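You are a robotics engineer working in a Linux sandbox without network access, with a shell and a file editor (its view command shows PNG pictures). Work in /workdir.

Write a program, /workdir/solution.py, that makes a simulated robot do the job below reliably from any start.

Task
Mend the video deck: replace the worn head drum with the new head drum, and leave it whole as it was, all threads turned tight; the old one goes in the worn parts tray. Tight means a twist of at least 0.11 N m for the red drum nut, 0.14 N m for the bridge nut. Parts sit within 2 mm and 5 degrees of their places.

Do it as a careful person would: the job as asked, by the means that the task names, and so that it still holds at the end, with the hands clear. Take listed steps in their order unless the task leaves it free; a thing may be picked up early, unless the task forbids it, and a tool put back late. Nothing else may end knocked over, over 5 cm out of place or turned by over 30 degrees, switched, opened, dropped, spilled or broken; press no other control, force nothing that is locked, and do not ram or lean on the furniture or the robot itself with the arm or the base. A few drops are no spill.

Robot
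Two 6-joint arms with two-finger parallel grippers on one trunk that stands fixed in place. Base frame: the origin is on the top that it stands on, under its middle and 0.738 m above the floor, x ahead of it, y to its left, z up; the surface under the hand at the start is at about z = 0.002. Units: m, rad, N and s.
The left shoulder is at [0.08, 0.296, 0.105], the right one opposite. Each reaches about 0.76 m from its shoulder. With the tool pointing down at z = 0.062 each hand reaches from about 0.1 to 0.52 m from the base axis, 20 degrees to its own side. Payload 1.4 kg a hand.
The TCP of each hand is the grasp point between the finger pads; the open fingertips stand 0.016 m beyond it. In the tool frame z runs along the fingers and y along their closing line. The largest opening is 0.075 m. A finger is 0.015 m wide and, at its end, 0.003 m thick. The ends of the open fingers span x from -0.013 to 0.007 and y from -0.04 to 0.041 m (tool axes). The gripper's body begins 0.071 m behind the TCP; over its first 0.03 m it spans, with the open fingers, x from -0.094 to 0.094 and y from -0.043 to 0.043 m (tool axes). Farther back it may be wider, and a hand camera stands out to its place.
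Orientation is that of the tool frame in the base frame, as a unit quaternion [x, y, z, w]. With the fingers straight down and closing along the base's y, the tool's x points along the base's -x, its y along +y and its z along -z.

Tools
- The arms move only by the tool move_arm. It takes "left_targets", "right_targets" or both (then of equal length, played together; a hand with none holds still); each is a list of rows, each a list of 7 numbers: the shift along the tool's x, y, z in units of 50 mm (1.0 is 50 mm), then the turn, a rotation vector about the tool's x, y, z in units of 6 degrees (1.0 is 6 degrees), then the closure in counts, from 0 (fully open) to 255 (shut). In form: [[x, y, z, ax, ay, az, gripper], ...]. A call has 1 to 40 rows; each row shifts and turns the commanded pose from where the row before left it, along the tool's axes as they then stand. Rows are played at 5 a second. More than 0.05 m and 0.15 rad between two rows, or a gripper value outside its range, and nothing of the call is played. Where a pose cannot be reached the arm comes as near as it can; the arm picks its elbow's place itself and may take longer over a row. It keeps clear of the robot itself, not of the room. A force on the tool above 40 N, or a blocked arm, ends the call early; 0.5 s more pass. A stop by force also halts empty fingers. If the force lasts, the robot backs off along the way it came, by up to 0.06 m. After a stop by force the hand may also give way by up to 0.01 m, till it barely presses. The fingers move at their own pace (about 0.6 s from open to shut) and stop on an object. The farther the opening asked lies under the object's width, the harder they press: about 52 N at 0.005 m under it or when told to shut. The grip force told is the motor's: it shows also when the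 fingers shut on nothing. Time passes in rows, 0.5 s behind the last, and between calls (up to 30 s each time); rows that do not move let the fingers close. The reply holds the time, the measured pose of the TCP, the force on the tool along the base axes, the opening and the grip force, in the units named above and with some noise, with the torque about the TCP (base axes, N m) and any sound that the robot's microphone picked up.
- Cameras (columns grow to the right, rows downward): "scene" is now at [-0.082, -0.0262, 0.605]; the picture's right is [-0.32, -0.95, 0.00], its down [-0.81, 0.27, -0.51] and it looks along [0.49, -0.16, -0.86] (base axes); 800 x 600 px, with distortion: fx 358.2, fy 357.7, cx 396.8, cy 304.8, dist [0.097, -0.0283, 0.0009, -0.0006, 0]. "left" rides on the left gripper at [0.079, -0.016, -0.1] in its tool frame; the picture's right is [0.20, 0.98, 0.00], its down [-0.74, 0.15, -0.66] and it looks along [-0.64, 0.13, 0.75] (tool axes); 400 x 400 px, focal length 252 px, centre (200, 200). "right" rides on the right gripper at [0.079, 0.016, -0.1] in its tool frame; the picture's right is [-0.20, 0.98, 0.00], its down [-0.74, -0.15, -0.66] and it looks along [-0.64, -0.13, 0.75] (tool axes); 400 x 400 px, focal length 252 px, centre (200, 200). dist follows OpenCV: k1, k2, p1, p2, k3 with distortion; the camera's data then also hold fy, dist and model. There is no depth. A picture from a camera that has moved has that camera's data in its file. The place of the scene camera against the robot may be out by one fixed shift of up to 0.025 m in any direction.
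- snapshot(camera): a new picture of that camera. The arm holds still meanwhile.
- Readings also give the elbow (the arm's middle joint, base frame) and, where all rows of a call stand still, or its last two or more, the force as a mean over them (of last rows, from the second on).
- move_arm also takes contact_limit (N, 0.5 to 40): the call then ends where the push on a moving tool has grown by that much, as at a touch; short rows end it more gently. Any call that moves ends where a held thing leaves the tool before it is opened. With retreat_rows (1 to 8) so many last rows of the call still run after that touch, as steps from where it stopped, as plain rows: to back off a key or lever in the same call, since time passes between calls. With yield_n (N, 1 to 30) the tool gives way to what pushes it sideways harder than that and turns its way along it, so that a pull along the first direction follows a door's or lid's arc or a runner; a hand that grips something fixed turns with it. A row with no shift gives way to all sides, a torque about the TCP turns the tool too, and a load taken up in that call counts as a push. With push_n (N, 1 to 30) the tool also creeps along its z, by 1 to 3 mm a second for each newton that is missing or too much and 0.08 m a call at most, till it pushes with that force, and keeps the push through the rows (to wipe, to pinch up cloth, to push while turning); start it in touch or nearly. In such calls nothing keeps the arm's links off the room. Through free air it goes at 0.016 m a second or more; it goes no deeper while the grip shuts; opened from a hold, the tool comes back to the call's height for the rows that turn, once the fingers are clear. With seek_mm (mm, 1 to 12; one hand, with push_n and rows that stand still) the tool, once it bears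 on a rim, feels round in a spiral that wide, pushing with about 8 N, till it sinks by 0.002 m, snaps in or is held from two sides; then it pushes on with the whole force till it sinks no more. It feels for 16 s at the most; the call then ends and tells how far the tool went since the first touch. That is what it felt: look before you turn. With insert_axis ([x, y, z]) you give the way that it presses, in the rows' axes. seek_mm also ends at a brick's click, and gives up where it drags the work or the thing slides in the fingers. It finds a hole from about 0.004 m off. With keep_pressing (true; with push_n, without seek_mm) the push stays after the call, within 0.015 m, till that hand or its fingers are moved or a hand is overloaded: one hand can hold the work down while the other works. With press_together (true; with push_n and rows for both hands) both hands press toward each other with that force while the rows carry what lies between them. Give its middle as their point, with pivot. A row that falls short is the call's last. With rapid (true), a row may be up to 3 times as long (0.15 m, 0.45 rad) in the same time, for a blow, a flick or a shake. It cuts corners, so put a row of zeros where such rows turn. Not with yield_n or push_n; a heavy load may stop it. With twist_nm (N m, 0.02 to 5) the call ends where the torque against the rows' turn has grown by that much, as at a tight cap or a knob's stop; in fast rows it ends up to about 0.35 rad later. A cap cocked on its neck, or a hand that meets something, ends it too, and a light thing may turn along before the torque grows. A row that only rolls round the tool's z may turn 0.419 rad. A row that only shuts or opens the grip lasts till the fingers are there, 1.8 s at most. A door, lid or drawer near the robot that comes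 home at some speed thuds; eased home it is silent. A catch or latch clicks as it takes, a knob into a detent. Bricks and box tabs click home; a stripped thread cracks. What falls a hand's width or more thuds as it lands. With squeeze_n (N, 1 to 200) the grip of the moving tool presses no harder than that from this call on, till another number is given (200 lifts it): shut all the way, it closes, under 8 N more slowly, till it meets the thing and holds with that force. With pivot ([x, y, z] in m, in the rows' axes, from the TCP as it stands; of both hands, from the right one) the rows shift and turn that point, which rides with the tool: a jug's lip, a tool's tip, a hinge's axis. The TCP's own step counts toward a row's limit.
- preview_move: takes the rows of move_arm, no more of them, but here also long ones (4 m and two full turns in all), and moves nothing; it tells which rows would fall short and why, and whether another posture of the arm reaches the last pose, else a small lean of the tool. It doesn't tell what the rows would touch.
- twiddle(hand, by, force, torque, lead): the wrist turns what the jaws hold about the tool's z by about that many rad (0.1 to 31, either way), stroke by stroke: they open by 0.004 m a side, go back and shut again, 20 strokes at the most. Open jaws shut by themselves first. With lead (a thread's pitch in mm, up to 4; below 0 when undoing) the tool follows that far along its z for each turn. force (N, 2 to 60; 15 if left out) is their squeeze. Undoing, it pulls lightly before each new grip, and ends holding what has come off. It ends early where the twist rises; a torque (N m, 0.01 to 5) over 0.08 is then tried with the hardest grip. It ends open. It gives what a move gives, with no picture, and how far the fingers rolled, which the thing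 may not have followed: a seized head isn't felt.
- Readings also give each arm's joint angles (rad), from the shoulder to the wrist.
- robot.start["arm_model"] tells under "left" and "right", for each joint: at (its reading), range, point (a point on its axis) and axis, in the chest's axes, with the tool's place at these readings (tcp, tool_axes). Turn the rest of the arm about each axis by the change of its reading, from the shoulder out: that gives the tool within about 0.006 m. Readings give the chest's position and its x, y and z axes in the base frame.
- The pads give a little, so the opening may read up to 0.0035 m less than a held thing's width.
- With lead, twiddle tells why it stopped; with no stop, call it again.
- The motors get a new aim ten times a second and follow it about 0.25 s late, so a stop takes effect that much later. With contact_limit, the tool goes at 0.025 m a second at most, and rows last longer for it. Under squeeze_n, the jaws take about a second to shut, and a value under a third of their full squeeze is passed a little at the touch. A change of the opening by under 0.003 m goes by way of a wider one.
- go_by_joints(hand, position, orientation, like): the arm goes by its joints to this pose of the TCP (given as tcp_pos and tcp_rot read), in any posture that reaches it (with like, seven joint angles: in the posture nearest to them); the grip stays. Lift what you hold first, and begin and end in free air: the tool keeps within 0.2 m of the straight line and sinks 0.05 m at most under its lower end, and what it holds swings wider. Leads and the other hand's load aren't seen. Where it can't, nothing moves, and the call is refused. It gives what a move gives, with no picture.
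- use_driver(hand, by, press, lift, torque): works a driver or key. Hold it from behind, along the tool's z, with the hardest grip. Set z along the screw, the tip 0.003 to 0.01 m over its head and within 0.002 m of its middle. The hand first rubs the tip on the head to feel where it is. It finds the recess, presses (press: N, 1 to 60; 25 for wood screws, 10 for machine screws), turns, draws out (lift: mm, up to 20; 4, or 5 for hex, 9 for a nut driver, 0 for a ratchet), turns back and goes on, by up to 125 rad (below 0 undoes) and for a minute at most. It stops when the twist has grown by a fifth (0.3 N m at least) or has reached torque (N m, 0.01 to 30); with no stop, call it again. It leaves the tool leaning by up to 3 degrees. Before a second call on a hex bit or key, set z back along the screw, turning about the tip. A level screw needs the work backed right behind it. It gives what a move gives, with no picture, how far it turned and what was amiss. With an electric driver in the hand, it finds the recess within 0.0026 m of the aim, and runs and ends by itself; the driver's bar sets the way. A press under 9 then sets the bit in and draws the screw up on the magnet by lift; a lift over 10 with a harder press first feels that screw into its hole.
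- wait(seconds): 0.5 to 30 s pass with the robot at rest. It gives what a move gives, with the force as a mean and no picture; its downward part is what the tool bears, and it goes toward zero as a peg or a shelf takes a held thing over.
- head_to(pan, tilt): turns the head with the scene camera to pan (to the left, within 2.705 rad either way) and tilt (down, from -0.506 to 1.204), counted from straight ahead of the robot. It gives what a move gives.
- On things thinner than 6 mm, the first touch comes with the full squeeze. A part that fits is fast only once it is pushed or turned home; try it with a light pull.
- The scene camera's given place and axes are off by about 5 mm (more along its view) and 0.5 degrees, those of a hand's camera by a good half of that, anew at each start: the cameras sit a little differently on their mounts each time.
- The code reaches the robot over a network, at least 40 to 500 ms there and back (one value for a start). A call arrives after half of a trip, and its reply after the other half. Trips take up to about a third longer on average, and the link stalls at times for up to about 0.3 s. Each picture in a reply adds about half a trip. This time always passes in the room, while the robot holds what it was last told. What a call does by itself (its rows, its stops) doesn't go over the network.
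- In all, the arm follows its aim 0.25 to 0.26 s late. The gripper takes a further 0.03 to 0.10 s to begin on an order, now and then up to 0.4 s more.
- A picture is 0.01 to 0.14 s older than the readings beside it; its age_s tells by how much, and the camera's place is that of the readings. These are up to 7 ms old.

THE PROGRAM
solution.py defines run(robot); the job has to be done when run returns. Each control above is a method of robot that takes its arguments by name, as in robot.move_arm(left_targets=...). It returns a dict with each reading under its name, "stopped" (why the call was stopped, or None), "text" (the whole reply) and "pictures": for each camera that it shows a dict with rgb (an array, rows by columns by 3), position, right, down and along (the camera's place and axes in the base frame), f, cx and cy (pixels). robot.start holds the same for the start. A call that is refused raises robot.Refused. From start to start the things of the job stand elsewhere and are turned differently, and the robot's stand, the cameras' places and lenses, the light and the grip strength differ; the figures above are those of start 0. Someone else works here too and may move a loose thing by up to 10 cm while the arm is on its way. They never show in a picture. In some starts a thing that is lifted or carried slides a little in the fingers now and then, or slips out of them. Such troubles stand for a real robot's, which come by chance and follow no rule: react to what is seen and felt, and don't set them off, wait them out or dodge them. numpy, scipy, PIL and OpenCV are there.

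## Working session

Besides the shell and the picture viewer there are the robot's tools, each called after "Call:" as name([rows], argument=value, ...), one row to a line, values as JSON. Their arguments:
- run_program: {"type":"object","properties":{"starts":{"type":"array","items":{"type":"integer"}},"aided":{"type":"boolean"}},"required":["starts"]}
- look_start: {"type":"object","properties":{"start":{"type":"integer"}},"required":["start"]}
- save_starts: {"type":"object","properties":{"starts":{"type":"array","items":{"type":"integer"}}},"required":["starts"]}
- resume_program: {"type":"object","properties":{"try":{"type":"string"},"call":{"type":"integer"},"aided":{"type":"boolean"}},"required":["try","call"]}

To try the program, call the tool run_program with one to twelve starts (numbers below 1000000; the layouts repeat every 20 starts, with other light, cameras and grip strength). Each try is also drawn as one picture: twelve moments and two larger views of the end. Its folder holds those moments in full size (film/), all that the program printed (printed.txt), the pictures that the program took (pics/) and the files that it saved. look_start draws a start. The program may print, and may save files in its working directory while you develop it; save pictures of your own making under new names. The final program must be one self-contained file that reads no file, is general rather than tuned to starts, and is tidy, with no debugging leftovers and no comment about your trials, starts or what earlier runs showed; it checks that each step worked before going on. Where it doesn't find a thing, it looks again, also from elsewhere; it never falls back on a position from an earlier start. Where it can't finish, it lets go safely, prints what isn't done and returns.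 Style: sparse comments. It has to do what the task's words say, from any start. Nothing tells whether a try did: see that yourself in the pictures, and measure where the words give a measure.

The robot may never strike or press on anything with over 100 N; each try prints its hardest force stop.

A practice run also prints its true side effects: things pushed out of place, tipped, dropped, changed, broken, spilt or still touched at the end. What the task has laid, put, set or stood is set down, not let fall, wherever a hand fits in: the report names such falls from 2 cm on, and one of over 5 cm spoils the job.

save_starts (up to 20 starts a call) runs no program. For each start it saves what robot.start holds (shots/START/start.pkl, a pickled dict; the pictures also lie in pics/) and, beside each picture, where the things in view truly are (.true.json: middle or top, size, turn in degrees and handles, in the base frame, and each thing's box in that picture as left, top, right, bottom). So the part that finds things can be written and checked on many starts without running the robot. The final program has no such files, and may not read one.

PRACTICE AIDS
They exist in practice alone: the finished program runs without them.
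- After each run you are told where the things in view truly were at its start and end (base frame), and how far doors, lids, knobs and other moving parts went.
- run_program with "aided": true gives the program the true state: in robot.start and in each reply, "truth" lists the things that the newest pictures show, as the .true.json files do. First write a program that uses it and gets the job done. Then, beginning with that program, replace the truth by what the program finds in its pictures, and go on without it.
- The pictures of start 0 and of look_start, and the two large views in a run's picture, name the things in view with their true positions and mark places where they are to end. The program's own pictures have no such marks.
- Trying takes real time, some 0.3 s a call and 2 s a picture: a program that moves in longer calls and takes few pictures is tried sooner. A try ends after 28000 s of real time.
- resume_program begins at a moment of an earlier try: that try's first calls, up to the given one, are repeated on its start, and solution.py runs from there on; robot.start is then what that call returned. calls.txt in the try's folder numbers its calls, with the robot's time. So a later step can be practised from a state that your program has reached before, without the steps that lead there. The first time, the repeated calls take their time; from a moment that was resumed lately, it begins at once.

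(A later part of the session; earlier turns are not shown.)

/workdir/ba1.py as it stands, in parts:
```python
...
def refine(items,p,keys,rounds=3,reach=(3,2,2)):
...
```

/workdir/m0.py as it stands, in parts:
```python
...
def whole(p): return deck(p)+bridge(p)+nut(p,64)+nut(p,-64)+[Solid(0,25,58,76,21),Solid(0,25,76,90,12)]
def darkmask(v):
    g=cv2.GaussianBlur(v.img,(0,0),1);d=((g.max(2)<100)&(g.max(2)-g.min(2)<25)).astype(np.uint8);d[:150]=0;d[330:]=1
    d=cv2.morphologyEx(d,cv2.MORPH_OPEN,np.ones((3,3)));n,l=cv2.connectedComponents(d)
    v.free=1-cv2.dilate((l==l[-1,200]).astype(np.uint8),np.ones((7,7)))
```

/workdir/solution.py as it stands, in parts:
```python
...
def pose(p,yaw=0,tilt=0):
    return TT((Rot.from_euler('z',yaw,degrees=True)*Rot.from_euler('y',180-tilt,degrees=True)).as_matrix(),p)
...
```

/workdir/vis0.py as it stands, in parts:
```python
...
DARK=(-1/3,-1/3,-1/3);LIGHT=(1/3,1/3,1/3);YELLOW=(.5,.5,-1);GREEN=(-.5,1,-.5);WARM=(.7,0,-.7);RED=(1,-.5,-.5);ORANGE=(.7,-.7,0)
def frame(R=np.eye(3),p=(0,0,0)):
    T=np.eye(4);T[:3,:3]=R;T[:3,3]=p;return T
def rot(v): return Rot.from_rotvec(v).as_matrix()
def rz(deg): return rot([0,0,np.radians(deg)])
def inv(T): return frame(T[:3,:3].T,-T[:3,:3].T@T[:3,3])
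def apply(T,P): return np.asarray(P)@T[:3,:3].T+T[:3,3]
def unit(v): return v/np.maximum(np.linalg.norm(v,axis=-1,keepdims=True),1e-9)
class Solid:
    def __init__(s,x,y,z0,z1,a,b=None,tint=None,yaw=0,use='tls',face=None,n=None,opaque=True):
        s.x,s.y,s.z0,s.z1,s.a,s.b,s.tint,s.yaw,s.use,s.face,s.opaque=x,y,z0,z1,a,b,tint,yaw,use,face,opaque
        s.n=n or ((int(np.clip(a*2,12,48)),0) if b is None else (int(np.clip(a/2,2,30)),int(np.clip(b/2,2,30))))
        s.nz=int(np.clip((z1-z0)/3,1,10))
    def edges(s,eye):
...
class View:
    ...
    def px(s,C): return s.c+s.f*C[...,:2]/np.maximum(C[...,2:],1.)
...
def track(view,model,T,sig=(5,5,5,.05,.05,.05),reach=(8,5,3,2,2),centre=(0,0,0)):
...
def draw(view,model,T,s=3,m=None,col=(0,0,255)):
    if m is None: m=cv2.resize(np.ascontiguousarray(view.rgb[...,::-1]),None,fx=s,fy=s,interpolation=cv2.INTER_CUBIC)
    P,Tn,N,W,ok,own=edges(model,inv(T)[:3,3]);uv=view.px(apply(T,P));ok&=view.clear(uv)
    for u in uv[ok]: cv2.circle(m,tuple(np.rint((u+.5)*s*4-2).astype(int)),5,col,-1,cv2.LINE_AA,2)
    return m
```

View /workdir/v/a.png

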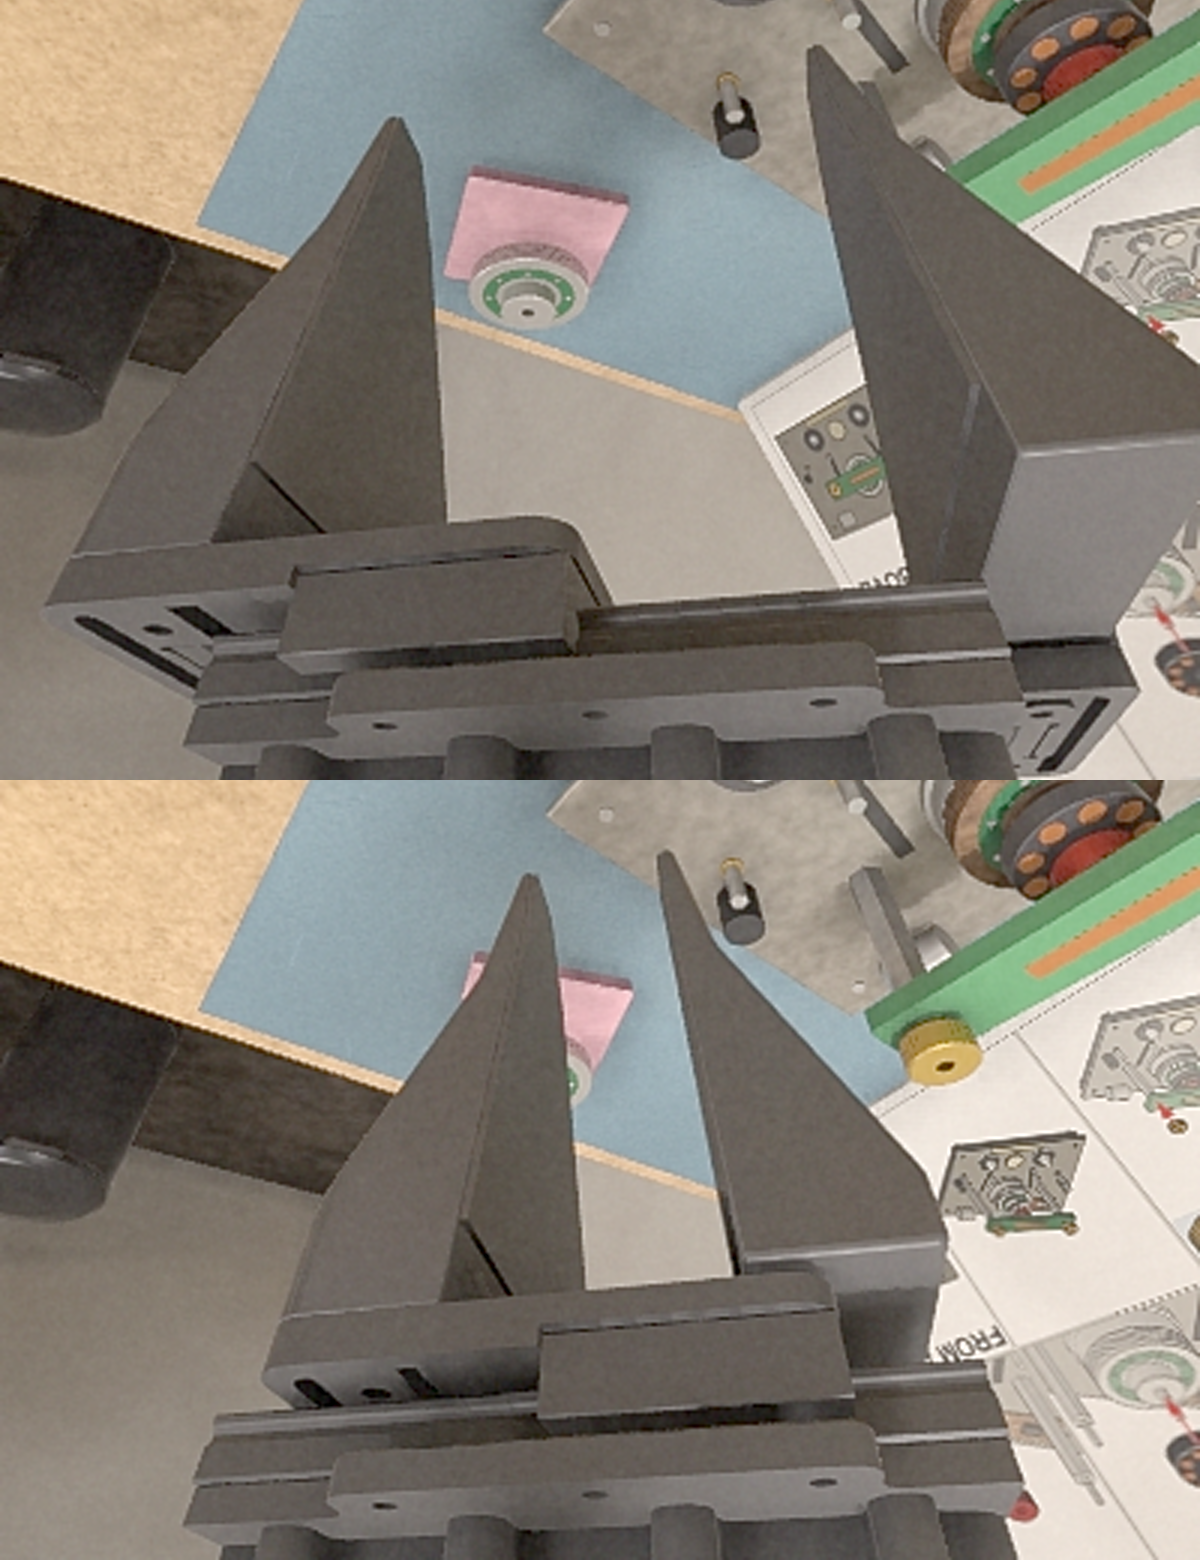

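```bash
cd /workdir; sed -i 's|s.nz=int(np.clip((z1-z0)/3,1,10))|s.nz=4|' vis0.py; time python3 ba1.py
```

```text
{'pa': 121.5, 'pb': 91.18, 'pz': 22.68, 'rx': 50.52, 'ry': -56.64, 'rr': 19.07, 'rz': 29.35, 'hr': 7.0, 'hz': 42.0, 'ly': -83.02, 'la': 48.17, 'lb': 5.68, 'lz': 22.75, 'ax': 40.62, 'ay': -21.95, 'cx': -88.94, 'cy': -8.12, 'dx': 93.7, 'dy': -22.09, 'br': 4.42, 'bz': 28.3, 'ox': 103.21, 'oy': -7.98, 'orr': 7.96, 'oz': 43.92, 'sx': 43.56, 'sy': 2.96, 'sa': 25.19, 'sb': 3.5, 'syaw': 82.01, 'sz': 24.31, 'qx': -74.75, 'qy': 72.58, 'qa': 26.34, 'qb': 11.51, 'qz': 25.77, 'scx': 105.55, 'scy': 74.99, 'scr': 2.03, 'scz': 26.32, 'ba': 77.2, 'bb': 15.09, 'bz0': 93.68, 'bz1': 102.6, 'ta': 30.18, 'tb': 4.18, 'tz': 102.98, 'nr': 10.91, 'nh': 2.63, 'nz0': 106.75, 'nz1': 117.0}
455 0.93 0.16 [ 376.26 -159.66  100.23] [  0.98  -0.45 -50.85]
349 0.95 0.17 [ 376.01 -158.19  100.76] [  1.17  -0.29 -50.96]
315 0.93 0.18 [ 375.49 -157.85  100.35] [  0.98  -0.27 -50.97]
478 0.89 0.2 [ 375.48 -159.05  100.47] [  1.1   -0.34 -50.93]
413 0.97 0.17 [ 377.72 -160.94   99.95] [  1.04  -0.24 -51.01]
380 0.9 0.21 [ 377.25 -160.72  100.5 ] [  0.97  -0.29 -50.88]
332 0.89 0.21 [ 378.66 -161.87  100.61] [  0.75  -0.16 -51.03]
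450 0.83 0.21 [ 377.76 -162.87  101.04] [  1.11  -0.36 -50.94]
510 0.84 0.22 [ 377.36 -164.95   99.81] [  0.74  -0.82 -51.14]
447 0.81 0.21 [ 375.68 -165.18   99.69] [  0.45  -0.83 -50.98]
483 0.85 0.19 [ 377.84 -163.17   99.83] [  0.75  -0.75 -51.12]
397 0.95 0.17 [ 375.45 -158.48   99.99] [  0.69   0.06 -50.8 ]
493 0.89 0.2 [ 372.37 -158.77   99.74] [  0.18   0.15 -50.74]
406 0.95 0.18 [ 378.41 -160.84  101.07] [  1.19  -0.3  -51.27]
387 0.96 0.19 [ 379.69 -159.55  102.85] [  1.44   0.06 -51.04]
313 0.85 0.19 [ 381.92 -163.94   99.06] [  0.02  -0.75 -51.18]
real	0m22.568s
user	0m26.745s
sys	0m0.088s
```

View /workdir/v/a.png

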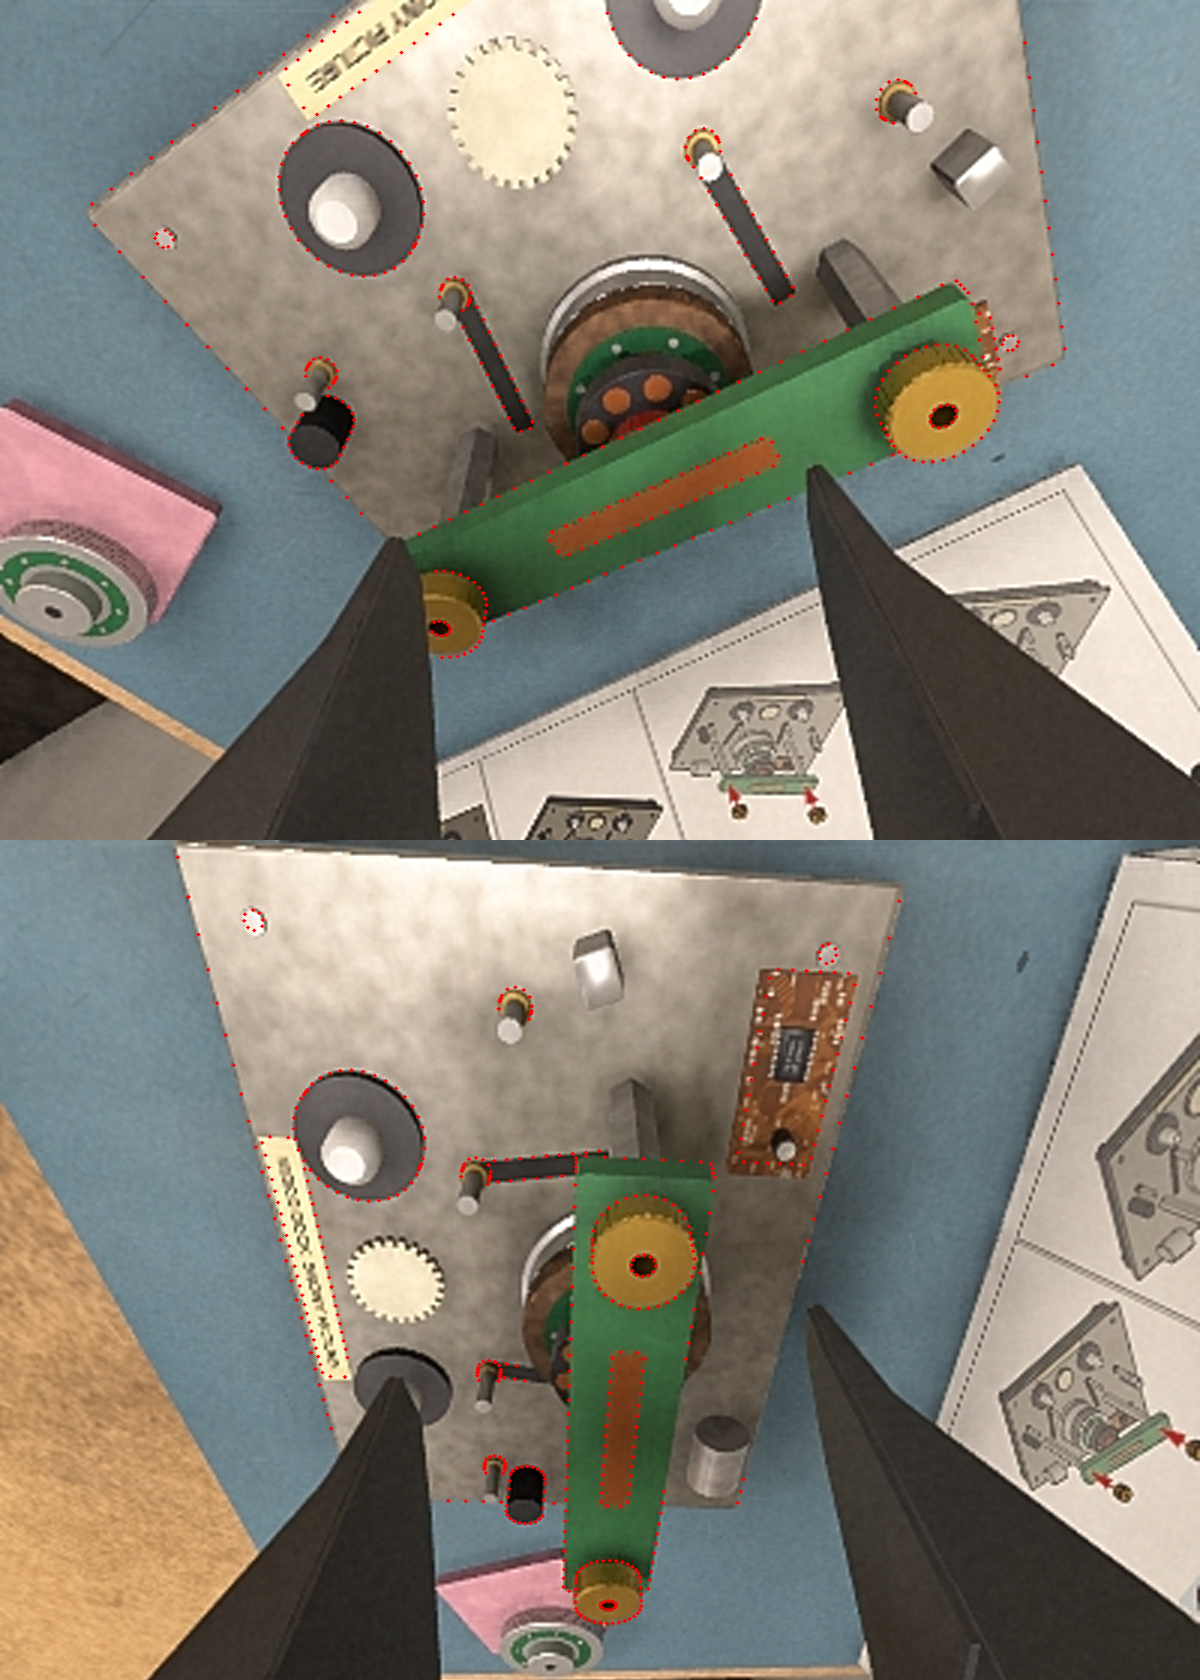

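```bash
cd /workdir; cat > f0.py <<'E'
from m0 import *
import pickle
np.set_printoptions(precision=1,suppress=True,linewidth=150)
L=pickle.load(open('runs/004_start0/log.pkl','rb'))
d=pickle.load(open('shots/0/start.pkl','rb'));v=View(d['pictures']['right'])
C=inv(frame(Rot.from_quat(d['right_tcp_rot']).as_matrix(),np.array(d['right_tcp_pos'])*1000))@v.pose
print(C)
A=dict(Lto=((389,119),(524,875)),Lti=((402,118),(536,875)),Lik=((420,160),(551,915)),Lib=((445,520),(583,1290)),Lok=((328,213),(487,967)),Lo2=((130,432),(325,1190)),Lob=((75,552),(283,1318)),Lcr=((252,462),(460,1218)),Rti=((809,48),(657,852)),Rto=((822,45),(670,851)),Rok=((897,137),(718,950)),Rc=((1020,452),(742,1255)))
for k,(a,b) in A.items():
    sg=-1 if k[0]=='L' else 1;M=np.zeros((3,3));r=np.zeros(3)
    for (u,w),op in(((a[0],a[1]+420),75),((b[0],b[1]-360),21.9)):
        dd=unit(C[:3,:3]@np.r_[((np.array([u,w])+.5)/3-200)/251.5,1]);o=C[:3,3]-[0,sg*op/2,0];Q=np.eye(3)-np.outer(dd,dd);M+=Q;r+=Q@o
    print(k,np.linalg.solve(M,r))
E
python3 f0.py
```

```text
[[  -0.2   -0.7   -0.6   78.9]
 [   1.    -0.2   -0.1   15.5]
 [  -0.    -0.7    0.8 -100.2]
 [   0.     0.     0.     1. ]]
Lto [ 3.4 -3.4 15.4]
Lti [ 2.2 -1.6 16.7]
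Lik [-5.9 -0.5 13.9]
Lib [-53.9  -4.1 -35.5]
Lok [  6.1  -6.4 -12.6]
Lo2 [  5.8 -22.9 -49.2]
Lob [  1.9 -25.9 -62.4]
Lcr [  3.   -5.9 -53.5]
Rti [ 4.5 -0.4 13.4]
Rto [ 4.2  1.9 13.7]
Rok [  2.7   7.1 -12.4]
Rc [  4.8   3.9 -62.5]
```

```bash
cd /workdir; cat >> vis0.py <<'E'
class Strand:
    opaque=False
    def __init__(s,a,b,out,n,tint=DARK): s.a,s.b,s.out,s.n,s.tint=np.array(a,float),np.array(b,float),np.array(out,float),n,tint
    def edges(s,eye):
        P=s.a+((np.arange(s.n)+.5)/s.n)[:,None]*(s.b-s.a)
        return [(P,0*P+unit(s.b-s.a),0*P+s.out,0*P+s.tint,np.ones(s.n,bool))]
E
cat > f1.py <<'E'
from m0 import *
from ba1 import refine
import pickle,json
np.set_printoptions(precision=2,suppress=True,linewidth=150)
V=dict(Lto=(3.4,-2.6,15.4),Lti=(3.4,-.6,15.6),Lik=(-5.9,-0.2,13.9),Lib=(-44,-3,-25),Lok=(5,-6.4,-12.6),Lo2=(5.8,-22.9,-49.2),Rti=(4,0,14.5),Rto=(4,2.2,14.5),Rok=(3.5,6.8,-12.4),Ro2=(3.5,24,-49),Rik=(-5.9,0,13.9),Rib=(-44,2,-25))
P0={k+c:float(v[i]) for k,v in V.items() for i,c in enumerate('xyz')}
def fingers(p,op):
    g=lambda k:np.array([p[k+c] for c in 'xyz'])+[0,op/2*(1 if k[0]=='R' else -1),0]
    M=[]
    for s,y in(('L',-1),('R',1)):
        M+=[Strand(g(s+'to'),g(s+'ok'),(0,y,0),16),Strand(g(s+'ok'),g(s+'o2'),(0,y,0),16),Strand(g(s+'ti'),g(s+'to'),(0,0,1),2),Strand(g(s+'ti'),g(s+'ik'),(0,-y,0),6),Strand(g(s+'ik'),g(s+'ib'),(0,-y,0),24)]
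    return M
def toolcam(d):
    v=View(d['pictures']['right']);return v,inv(v.pose)@frame(Rot.from_quat(d['right_tcp_rot']).as_matrix(),np.array(d['right_tcp_pos'])*1000)
if __name__=='__main__':
    L=pickle.load(open('runs/004_start0/log.pkl','rb'))
    v,X=toolcam(pickle.load(open('shots/0/start.pkl','rb')))
    ims=[]
    for i,op in zip(range(15,19),(75,57,39.9,21.9)):
        v=View(L[i][2]['pictures']['right']);ims.append(draw(v,fingers(P0,op),X)[420:1050,150:1200])
    cv2.imwrite('v/a.png',np.vstack([np.hstack(ims[:2]),np.hstack(ims[2:])])[::1,::1])
E
python3 f1.py
```

```text
(no output)
```

View /workdir/v/a.png

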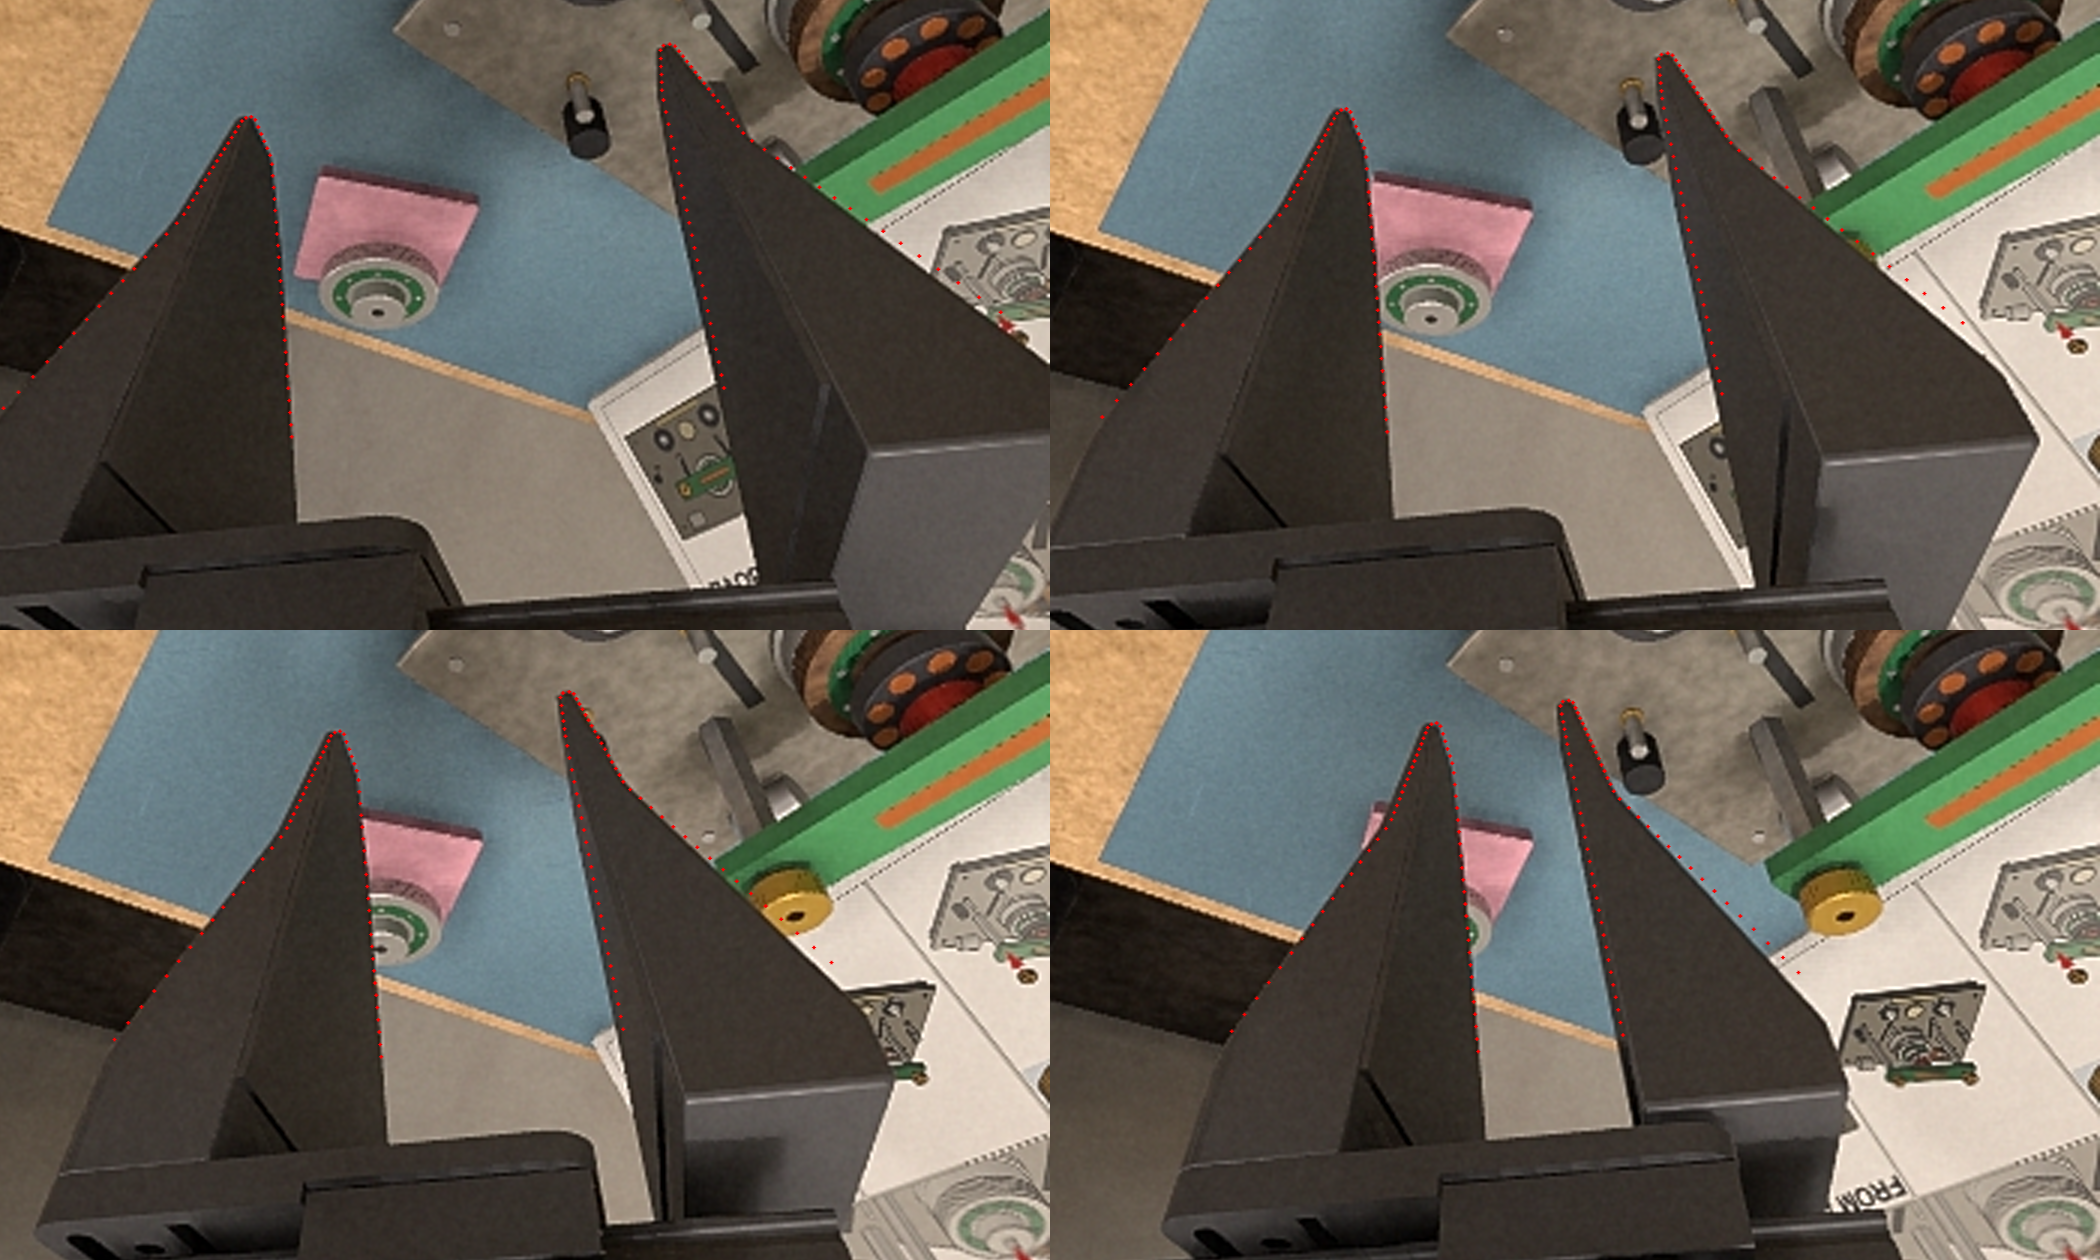

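```bash
cd /workdir; cat > f2.py <<'E'
from f1 import *
L=pickle.load(open('runs/004_start0/log.pkl','rb'))
v,X=toolcam(pickle.load(open('shots/0/start.pkl','rb')))
items=[[View(L[i][2]['pictures']['right']),(lambda p,op=op:fingers(p,op)),X,(.01,.01,.01,1e-5,1e-5,1e-5)] for i,op in zip([0,5,11,13,15,16,17,18],(75,75,75,75,75,57,39.9,21.9))]
p=refine(items,P0,list(P0),4,(6,4));p=refine(items,p,list(P0),3,(2,2))
print({k:tuple(round(float(p[k+c]),1) for c in 'xyz') for k in V});json.dump(p,open('fp.json','w'))
out=[]
for s in range(20):
    v,X=toolcam(pickle.load(open(f'shots/{s}/start.pkl','rb')))
    T,q=track(v,fingers(p,75),X,sig=(3,3,3,.007,.007,.007),reach=(10,6,4,2,2),centre=inv(X)[:3,3])
    E=inv(X)@T;out.append(E[:3,3]);print(s,q['share'].__round__(2),'cam',inv(T)[:3,3],'given',inv(X)[:3,3],'tcp err',E[:3,3],Rot.from_matrix(E[:3,:3]).as_rotvec(degrees=True))
print(np.mean(out,0),np.std(out,0))
E
python3 f2.py
cat > ba2.py <<'E'
from ba1 import *
L=pickle.load(open('runs/004_start0/log.pkl','rb'));D=frame(rz(-50.9),[376.5-19.4,-160-15.8,0]);p0=json.load(open('p0.json'))
for f in (247,249,251.5,254,256):
    items=[];p=dict(p0)
    for t,c,r in L[:14]:
        v=View(r['pictures']['right']);v.f=f;darkmask(v);T,q=track(v,whole(p),inv(v.pose)@D,reach=(12,8,5,3,2));items.append([v,whole,T])
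    p=refine(items,p,[k for k in p if k not in('hr','hz','nz1')],2,(2,2));e=[]
    for v,mk,T in items:
        T,q=track(v,whole(p),T,reach=(2,2));e.append((q['w']*q['r']**2).sum()/q['w'].sum())
    print(f,np.sqrt(np.mean(e)).round(4),{k:round(float(p[k]),2) for k in('pa','pb','pz','rx','ry','ba','bb','bz1','tz','lz','sz')})
E
python3 ba2.py
```

```text
{'Lto': (4.2, -3.2, 15.1), 'Lti': (2.5, -1.1, 16.2), 'Lik': (-8.8, -0.7, 14.2), 'Lib': (-43.8, -2.7, -25.2), 'Lok': (4.2, -8.2, -11.9), 'Lo2': (4.8, -23.3, -49.0), 'Rti': (3.2, -0.7, 14.7), 'Rto': (3.2, 2.0, 16.1), 'Rok': (3.4, 6.9, -12.0), 'Ro2': (3.6, 22.4, -49.7), 'Rik': (-9.1, -1.3, 11.4), 'Rib': (-44.1, 0.7, -24.9)}
0 0.92 cam [  78.98   15.49 -100.2 ] given [  78.93   15.5  -100.17] tcp err [ 0.01 -0.    0.07] [ 0.02  0.04 -0.01]
1 0.73 cam [  76.97   16.2  -100.37] given [  77.62   16.01 -100.02] tcp err [ 0.4  -0.51  0.09] [ 0.23 -0.14 -0.06]
2 0.69 cam [  77.02   16.89 -102.45] given [ 80.05  16.45 -99.73] tcp err [ 3.33 -0.68  2.9 ] [0.13 0.17 0.01]
3 0.77 cam [  78.59   15.98 -101.04] given [ 77.62  15.6  -99.77] tcp err [-0.8  -0.62  1.36] [0.07 0.08 0.08]
4 0.77 cam [  82.17   16.16 -101.06] given [  77.46   15.55 -100.24] tcp err [-4.69 -0.85  0.8 ] [ 0.14  0.01 -0.01]
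5 0.68 cam [  75.32   16.49 -100.63] given [  78.85   15.21 -100.09] tcp err [ 3.65 -1.64  0.57] [0.14 0.05 0.09]
6 0.77 cam [  78.56   14.33 -103.08] given [  79.19   15.66 -100.07] tcp err [0.67 1.   2.99] [ 0.35  0.05 -0.22]
7 0.77 cam [  81.11   17.53 -105.38] given [ 79.32  15.5  -99.91] tcp err [-1.41 -2.15  5.74] [-0.01  0.19  0.11]
8 0.8 cam [  79.12   14.11 -100.58] given [  79.33   15.7  -100.11] tcp err [0.26 1.23 0.46] [ 0.36  0.06 -0.19]
9 0.78 cam [  77.19   15.92 -105.24] given [ 79.91  16.15 -99.98] tcp err [3.13 0.35 5.59] [-0.06  0.22 -0.  ]
10 0.77 cam [  80.84   13.69 -103.86] given [  79.44   15.35 -100.03] tcp err [-1.33  1.12  3.8 ] [ 0.47  0.06 -0.22]
11 0.93 cam [  76.59   17.14 -100.94] given [  77.43   16.7  -100.2 ] tcp err [ 1.   -0.72  0.81] [ 0.23  0.11 -0.1 ]
12 0.85 cam [ 75.76  13.14 -99.68] given [  79.54   16.55 -100.07] tcp err [ 3.84  3.18 -0.39] [ 0.37  0.07 -0.31]
13 0.95 cam [  77.42   15.14 -105.24] given [  77.47   16.02 -100.03] tcp err [0.01 0.52 5.14] [ 0.28 -0.   -0.1 ]
14 0.41 cam [ 78.97  18.06 -96.1 ] given [ 79.85  17.05 -99.87] tcp err [ 0.63 -1.23 -4.01] [ 0.09 -0.16  0.04]
15 0.74 cam [ 75.18  14.45 -96.  ] given [ 78.92  15.1  -99.62] tcp err [ 3.59  0.49 -3.77] [ 0.14 -0.09 -0.05]
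16 0.84 cam [ 78.38  16.53 -98.9 ] given [  77.85   17.41 -100.11] tcp err [-0.6   0.51 -1.34] [ 0.45  0.   -0.3 ]
17 0.81 cam [  81.11   15.73 -102.16] given [  79.3    16.36 -100.02] tcp err [-2.11  0.3   1.84] [ 0.32 -0.14 -0.16]
18 0.88 cam [  75.74   14.77 -100.99] given [ 78.55  15.25 -99.76] tcp err [3.   0.18 1.33] [ 0.29  0.13 -0.15]
19 0.85 cam [ 73.24  14.31 -98.49] given [ 78.12  16.9  -99.81] tcp err [ 4.97  2.28 -1.29] [ 0.39  0.1  -0.28]
[0.88 0.14 1.14] [2.38 1.24 2.64]
247 0.1936 {'pa': 121.66, 'pb': 91.26, 'pz': 22.89, 'rx': 50.54, 'ry': -56.72, 'ba': 77.11, 'bb': 15.07, 'bz1': 102.74, 'tz': 103.09, 'lz': 22.7, 'sz': 24.04}
249 0.1838 {'pa': 121.62, 'pb': 91.27, 'pz': 22.71, 'rx': 50.52, 'ry': -56.71, 'ba': 77.15, 'bb': 15.09, 'bz1': 102.66, 'tz': 103.06, 'lz': 22.71, 'sz': 24.13}
251.5 0.1849 {'pa': 121.54, 'pb': 91.23, 'pz': 22.6, 'rx': 50.51, 'ry': -56.67, 'ba': 77.22, 'bb': 15.1, 'bz1': 102.6, 'tz': 103.02, 'lz': 22.82, 'sz': 24.29}
254 0.1932 {'pa': 121.52, 'pb': 91.23, 'pz': 22.45, 'rx': 50.52, 'ry': -56.66, 'ba': 77.29, 'bb': 15.11, 'bz1': 102.56, 'tz': 103.01, 'lz': 22.86, 'sz': 24.39}
256 0.2056 {'pa': 121.54, 'pb': 91.27, 'pz': 22.3, 'rx': 50.54, 'ry': -56.67, 'ba': 77.28, 'bb': 15.1, 'bz1': 102.58, 'tz': 103.01, 'lz': 22.88, 'sz': 24.43}
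```

```bash
cd /workdir; cat > arm0.py <<'E'
import pickle,time,json,os
np.set_printoptions(precision=2,suppress=True,linewidth=170)
FV={'Lto': (4.2, -3.2, 15.1), 'Lti': (2.5, -1.1, 16.2), 'Lik': (-8.8, -0.7, 14.2), 'Lib': (-43.8, -2.7, -25.2), 'Lok': (4.2, -8.2, -11.9), 'Lo2': (4.8, -23.3, -49.0), 'Rti': (3.2, -0.7, 14.7), 'Rto': (3.2, 2.0, 16.1), 'Rok': (3.4, 6.9, -12.0), 'Ro2': (3.6, 22.4, -49.7), 'Rik': (-9.1, -1.3, 11.4), 'Rib': (-44.1, 0.7, -24.9)}
def fv(k,op): return np.array(FV[k])+[.9,.7+op/2*(1 if k[0]=='R' else -1),.6]
def fingers(op):
    M=[];g=lambda k:fv(k,op)
    for s,y in(('L',-1),('R',1)):
        M+=[Strand(g(s+'to'),g(s+'ok'),(0,y,0),16),Strand(g(s+'ok'),g(s+'o2'),(0,y,0),16),Strand(g(s+'ti'),g(s+'to'),(0,0,1),2),Strand(g(s+'ti'),g(s+'ik'),(0,-y,0),6),Strand(g(s+'ik'),g(s+'ib'),(0,-y,0),24)]
    return M
def fmask(v,X,op):
    m=np.zeros_like(v.free)
    for s in 'LR':
        P=[fv(s+k,op) for k in('o2','ok','to','ti','ik','ib')];uv=v.px(apply(X,P))
        uv=np.vstack([uv,uv[-1]+(uv[-1]-uv[-2])*2,uv[0]+(uv[0]-uv[1])*2]);cv2.fillPoly(m,[np.rint(uv).astype(np.int32)],1)
    m[305:]=1;v.free=1-cv2.dilate(m,cv2.getStructuringElement(cv2.MORPH_ELLIPSE,(7,7)))
def down(yaw,lean): return rz(yaw)@rot([0,np.radians(180-lean),0])
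def holding(R,G,p): return frame(R,np.asarray(p,float)-R@np.asarray(G,float))
def read(r): return frame(Rot.from_quat(r['right_tcp_rot']).as_matrix(),np.array(r['right_tcp_pos'])*1000)
def rv(R): return Rot.from_matrix(R).as_rotvec()
def azim(p): return np.degrees(np.arctan2(p[1]+300,p[0]-60))
def shift(T,d): return frame(T[:3,:3],T[:3,3]+d)
def about(T,p,v): R=rot(v);return frame(R,p-R@p)@T
class Arm:
    def __init__(s,robot,state=None):
        s.robot=robot;s.r=robot.start;s.log=[];s.calls=0
        if state:
            st=pickle.load(open(state,'rb'));s.__dict__.update(st)
            if 'right_tcp_pos' not in s.r: s.r=st['r0']
        else:
            s.cmd=read(s.r);s.grip=0;s.given=inv(View(s.r['pictures']['right']).pose)@s.cmd;s.X=s.given.copy()
    def keep(s,name):
        s.r0=s.r;print('KEEP',name,'call',s.calls)
        pickle.dump({k:v for k,v in s.__dict__.items() if k not in('robot','r','log')},open(name+'.pkl','wb'))
    def call(s,name,**k):
        s.calls+=1;r=getattr(s.robot,name)(**k)
        if 'right_tcp_pos' in r: s.r=r
        for l in r['text'].split('\n'):
            if not l.startswith(('left_','right_','time_s','chest','head','right joints allow','taken')): print('   >>',l)
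        return r
    @property
    def at(s): return read(s.r)
    def play(s,Ts,**k):
        for i in range(0,len(Ts),40):
            rows=[];T=s.cmd
            for N in Ts[i:i+40]:
                D=inv(T)@N;T=N;rows.append([float(v) for v in(*(D[:3,3]/50),*(np.degrees(rv(D[:3,:3]))/6),s.grip)])
            s.call('move_arm',right_targets=rows,**k);s.cmd=T
            if s.r['stopped'] or 'out of reach' in s.r['text']:
                s.cmd=s.at;break
        return s.r
    def line(s,T,step=20,ang=0.1,**k):
        A=s.cmd;v=rv(T[:3,:3]@A[:3,:3].T);d=T[:3,3]-A[:3,3]
        n=int(max(1,np.ceil(np.linalg.norm(d)/step),np.ceil(np.linalg.norm(v)/ang)))
        return s.play([frame(rot(v*i/n)@A[:3,:3],A[:3,3]+d*i/n) for i in range(1,n+1)],**k)
    def settle(s,T,tol=.5,n=5,gain=.8,verbose=False):
        for i in range(n):
            e=T[:3,3]-s.at[:3,3]
            if verbose: print('  settle',e)
            if np.linalg.norm(e)<tol: break
            s.line(frame(T[:3,:3],s.cmd[:3,3]+gain*e))
    def jaws(s,w,**k):
        s.grip=float(np.clip((75-w)/75*255,0,255));return s.play([s.cmd],**k)
    def snap(s,tag=''):
        r=s.call('snapshot',camera='right');v=View(r['pictures']['right'])
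        v.tool=v.pose@s.given;v.pose=v.tool@inv(s.X);v.op=s.r['right_opening']*1000;fmask(v,s.X,v.op)
        s.log.append(dict(tag=tag,pic=r['pictures']['right'],tool=v.tool,X=s.X,op=v.op,cmd=s.cmd,r=s.r));return v
    def calibrate(s):
        v=s.snap('cal');v.free[:]=1
        s.X,q=track(v,fingers(v.op),s.given,sig=(3,3,3,.007,.007,.007),reach=(12,8,5,3,2,2),centre=inv(s.given)[:3,3]);print('cal',q['share'],inv(s.X)[:3,3])
    def save(s): pickle.dump(s.log,open('log.pkl','wb'))
    def show(s,tag=''):
        r=s.r;T=s.at
        print(tag,r['time_s'],T[:3,3].round(1),'err',(T[:3,3]-s.cmd[:3,3]).round(1),np.degrees(rv(T[:3,:3]@s.cmd[:3,:3].T)).round(1),'F',r['right_ft_force'],'M',r['right_wrist_torque'],r['right_opening'],r['right_grasp_force'],r['stopped'])
    def see(s,model,T,tag='',reach=(10,6,4,2,2),**k):
        v=s.snap(tag);C,q=track(v,model,inv(v.pose)@T,reach=reach,**k);s.v=v;B=v.pose@C
        print('see',tag,q['n'],round(q['share'],2),B[:3,3],Rot.from_matrix(B[:3,:3]).as_euler('xyz',degrees=True));return B
E
cat > mk.sh <<'E'
#!/bin/bash
cd /workdir
( cat vis0.py; grep -v "^from vis0" m0.py; echo "PP=$(cat p0.json)"; cat arm0.py $1 ) > solution.py
python3 -c "import solution"
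E
chmod +x mk.sh
cat > e2.py <<'E'
def run(robot):
    a=Arm(robot)
    try: go(a)
    finally: a.save()
def go(a):
    a.line(frame(down(0,12),[390,-297,165]));a.line(frame(down(-10,5),[280,-330,160]));a.calibrate()
    D=frame(rz(-50.9),[357,-176,0]);M=whole(PP);G=np.array([-1.5,0,9.])
    n=apply(D,[-64,25,112]);R=down(azim(n),0)
    a.line(holding(R,G,n+[0,0,30]));a.jaws(36);D=a.see(M,D,'above')
    for h in(14,0,0):
        T=holding(D[:3,:3]@down(azim(n)+50.9,0),G,apply(D,[-64,25,112+h]));a.line(T,step=5);a.settle(T,verbose=True);a.show('at')
        D=a.see(M,D,'h%d'%h,reach=(5,3,2,2));print(' nut in tool',apply(inv(a.v.tool)@D,[-64,25,112]))
    a.D=D;a.keep('s1')
    a.jaws(0,squeeze_n=20);a.show('shut');D=a.see(M,D,'shut',reach=(5,3,2,2));print(' nut in tool',apply(inv(a.v.tool)@D,[-64,25,112]))
    for k in range(5):
        r=a.call('twiddle',hand='right',by=-6.28,lead=-1.5,force=20);a.show('tw');a.snap('tw')
        if a.r['right_grasp_force']>5: break
E
./mk.sh e2.py
```

```text
(no output)
```

Call:
run_program(starts=[0])

```text
start 0: the program crashed; ended at 19 s after 20 calls; force stops 0; side effects: none; picture: runs/005_start0/film.png
truly, at the start (base frame, m): video deck middle [0.354, -0.177, 0.056], turned -50.0 degrees; new head drum middle [0.522, -0.371, 0.023], turned -13.0 degrees; drum rotor middle [0.373, -0.161, 0.071], turned -50.0 degrees; earth bridge middle [0.373, -0.161, 0.097], turned -50.0 degrees; bridge nut middle [0.332, -0.112, 0.11], turned -50.0 degrees; bridge nut middle [0.414, -0.21, 0.11], turned -50.0 degrees; worn head drum middle [0.373, -0.161, 0.055], turned -50.0 degrees; worn parts tray top [0.128, -0.083, 0.006], turned -28.0 degrees; drum pad middle [0.495, -0.363, 0.007], turned -27.0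 degrees; video deck leaflet middle [0.607, -0.055, 0.135], turned -43.0 degrees; worn parts tray middle [0.128, -0.083, 0.017], turned -28.0 degrees
truly, at the end (base frame, m): video deck middle [0.354, -0.177, 0.056], turned -50.0 degrees; new head drum middle [0.522, -0.371, 0.023], turned -13.0 degrees; drum rotor middle [0.373, -0.161, 0.071], turned -50.0 degrees; earth bridge middle [0.373, -0.161, 0.097], turned -50.0 degrees; red drum nut middle [0.373, -0.161, 0.083], turned -50.0 degrees; bridge nut middle [0.332, -0.112, 0.11], turned -50.0 degrees; bridge nut middle [0.414, -0.21, 0.11], turned -50.0 degrees; worn head drum middle [0.373, -0.161, 0.055], turned -50.0 degrees; worn parts tray top [0.128, -0.083, 0.006], turned -28.0 degrees; worn parts tray middle [0.128, -0.083, 0.017], turned -28.0 degrees; video deck leaflet middle [0.607, -0.055, 0.135], turned -43.0 degrees; drum pad middle [0.495, -0.363, 0.007], turned -27.0 degrees
cal 0.8125 [ 79.81  16.19 -99.6 ]
see above 467 0.94 [ 355.38 -174.28   -0.59] [  0.97  -0.29 -50.9 ]
  settle [-1.62  0.6   1.36]
  settle [-0.52 -0.1   0.56]
  settle [-0.72 -0.    0.46]
  settle [ 0.08  0.4  -0.14]
at 11.9 [ 330.9 -111.   134.6] err [ 2.2 -0.8 -1.8] [-0.1  0.4 -0. ] F [2.2, 0.5, 0.2] M [0.03, 0.0, 0.01] 0.036 0.0 None
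see h14 406 0.95 [ 355.02 -174.34   -0.22] [  1.    -0.27 -50.9 ]
 nut in tool [-1.97  0.1  22.86]
  settle [-0.58 -0.65  0.47]
  settle [-0.58  0.25  0.67]
  settle [-0.58  0.25  0.67]
  settle [ 0.02  0.25 -0.03]
at 16.2 [ 330.8 -110.9  120.9] err [ 1.4 -0.1 -1.4] [-0.1  0.3 -0.2] F [3.2, 1.1, 1.2] M [0.03, 0.01, -0.01] 0.036 0.0 None
see h0 359 0.92 [ 355.34 -174.78   -0.15] [  1.03  -0.26 -50.99]
 nut in tool [-1.98 -0.65  9.12]
  settle [0.4  0.29 0.57]
  settle [0.4  0.39 0.57]
  settle [ 0.1  -0.21  0.07]
at 19.1 [ 331.1 -110.9  120.9] err [-0.7 -0.3 -1. ] [-0.1  0.3 -0.1] F [-1.7, -1.5, -1.3] M [-0.02, 0.01, 0.03] 0.036 0.1 None
see h0 359 0.92 [ 355.38 -175.13   -0.34] [  0.99  -0.23 -51.03]
 nut in tool [-1.78 -0.65  9.13]
KEEP s1 call 20
Traceback (most recent call last):
  File "solution.py", line 213, in run
    try: go(a)
         ~~^^^
  File "solution.py", line 223, in go
    a.D=D;a.keep('s1')
          ~~~~~~^^^^^^
  File "solution.py", line 167, in keep
    pickle.dump({k:v for k,v in s.__dict__.items() if k not in('robot','r','log')},open(name+'.pkl','wb'))
    ~~~~~~~~~~~^^^^^^^^^^^^^^^^^^^^^^^^^^^^^^^^^^^^^^^^^^^^^^^^^^^^^^^^^^^^^^^^^^^^^^^^^^^^^^^^^^^^^^^^^^^
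_pickle.PicklingError: Can't pickle <class '<run_path>.View'>: import of module '<run_path>' failed
```

```bash
cd /workdir; sed -i "s/if k not in('robot','r','log')/if k not in('robot','r','log','v')/" arm0.py; ./mk.sh e2.py
```

```text
(no output)
```

Call:
run_program(starts=[0])

```text
start 0: the program ran to its end; ended at 64 s after 26 calls; force stops 0; side effects: none; picture: runs/006_start0/film.png
truly, at the start (base frame, m): video deck middle [0.354, -0.177, 0.056], turned -50.0 degrees; new head drum middle [0.522, -0.371, 0.023], turned -13.0 degrees; drum rotor middle [0.373, -0.161, 0.071], turned -50.0 degrees; earth bridge middle [0.373, -0.161, 0.097], turned -50.0 degrees; bridge nut middle [0.332, -0.112, 0.11], turned -50.0 degrees; bridge nut middle [0.414, -0.21, 0.11], turned -50.0 degrees; worn head drum middle [0.373, -0.161, 0.055], turned -50.0 degrees; worn parts tray top [0.128, -0.083, 0.006], turned -28.0 degrees; drum pad middle [0.495, -0.363, 0.007], turned -27.0 degrees; video deck leaflet middle [0.607, -0.055, 0.135], turned -43.0 degrees; worn parts tray middle [0.128, -0.083, 0.017], turned -28.0 degrees
truly, at the end (base frame, m): video deck middle [0.354, -0.177, 0.056], turned -50.0 degrees; new head drum middle [0.522, -0.371, 0.023], turned -13.0 degrees; drum rotor middle [0.373, -0.161, 0.071], turned -50.0 degrees; earth bridge middle [0.373, -0.161, 0.097], turned -50.0 degrees; bridge nut middle [0.332, -0.112, 0.11], turned 49.0 degrees; bridge nut middle [0.414, -0.21, 0.11], turned -50.0 degrees; worn head drum middle [0.373, -0.161, 0.055], turned -50.0 degrees; worn parts tray top [0.128, -0.083, 0.006], turned -28.0 degrees; worn parts tray middle [0.128, -0.083, 0.017], turned -28.0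 degrees; video deck leaflet middle [0.607, -0.055, 0.135], turned -43.0 degrees; drum pad middle [0.495, -0.363, 0.007], turned -27.0 degrees
cal 0.8125 [ 79.82  16.21 -99.6 ]
see above 466 0.94 [ 355.22 -174.15   -0.51] [  0.98  -0.28 -50.9 ]
  settle [-1.99 -0.1   1.25]
  settle [0.21 0.2  0.75]
  settle [0.01 0.2  0.85]
  settle [0.31 0.4  0.65]
  settle [0.31 0.3  0.65]
at 13.6 [ 330.5 -110.8  134. ] err [ 0.6 -1.1 -3.9] [-0.3  0.5 -0. ] F [0.7, 0.5, -0.2] M [0.02, 0.01, -0.03] 0.036 0.1 None
see h14 406 0.95 [ 355.31 -174.18   -0.5 ] [  1.01  -0.29 -50.93]
 nut in tool [-2.42 -0.35 22.37]
  settle [-0.6   0.04  0.48]
  settle [ 0.1  -0.16  0.68]
  settle [-0.1   0.24 -0.02]
at 17.1 [ 331.2 -110.7  120.6] err [ 0.5 -0.1 -0.9] [-0.1  0.2 -0.1] F [2.9, 2.0, 1.5] M [0.06, 0.01, -0.02] 0.036 0.1 None
see h0 358 0.92 [ 355.25 -174.63   -0.38] [  1.04  -0.23 -50.93]
 nut in tool [-1.67 -0.51  8.7 ]
  settle [-0.23 -0.74  0.67]
  settle [-0.13 -0.34  0.67]
  settle [ 0.07 -0.04  0.87]
  settle [0.07 0.16 0.47]
at 20.8 [ 331.  -111.2  120.3] err [ 0.1  0.7 -2.2] [-0.2  0.3 -0.1] F [1.3, 2.0, 0.4] M [0.02, 0.0, -0.01] 0.036 0.0 None
see h0 359 0.91 [ 355.27 -175.18   -0.27] [  1.02  -0.25 -51.03]
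 nut in tool [-2.08 -0.48  8.39]
KEEP s1 call 22
shut 22.8 [ 330.1 -111.1  120.8] err [-0.8  0.8 -1.7] [-0.2  0.4  0. ] F [0.4, 0.0, 0.0] M [-0.01, 0.02, -0.01] 0.0211 18.0 None
see shut 335 0.91 [ 355.39 -174.8    -0.25] [  1.06  -0.31 -50.97]
 nut in tool [-2.89 -0.61  8.89]
   >> fingers rolled: -1.763
   >> strokes: 3
   >> stopped: the grip shut on nothing
tw 63.3 [ 305.8 -109.6  119. ] err [-25.1   2.3  -3.5] [ -1.6  -0.7 128.4] F [-2.0, -1.7, -1.1] M [-0.01, -0.03, 0.01] 0.0 25.9 the grip shut on nothing
```

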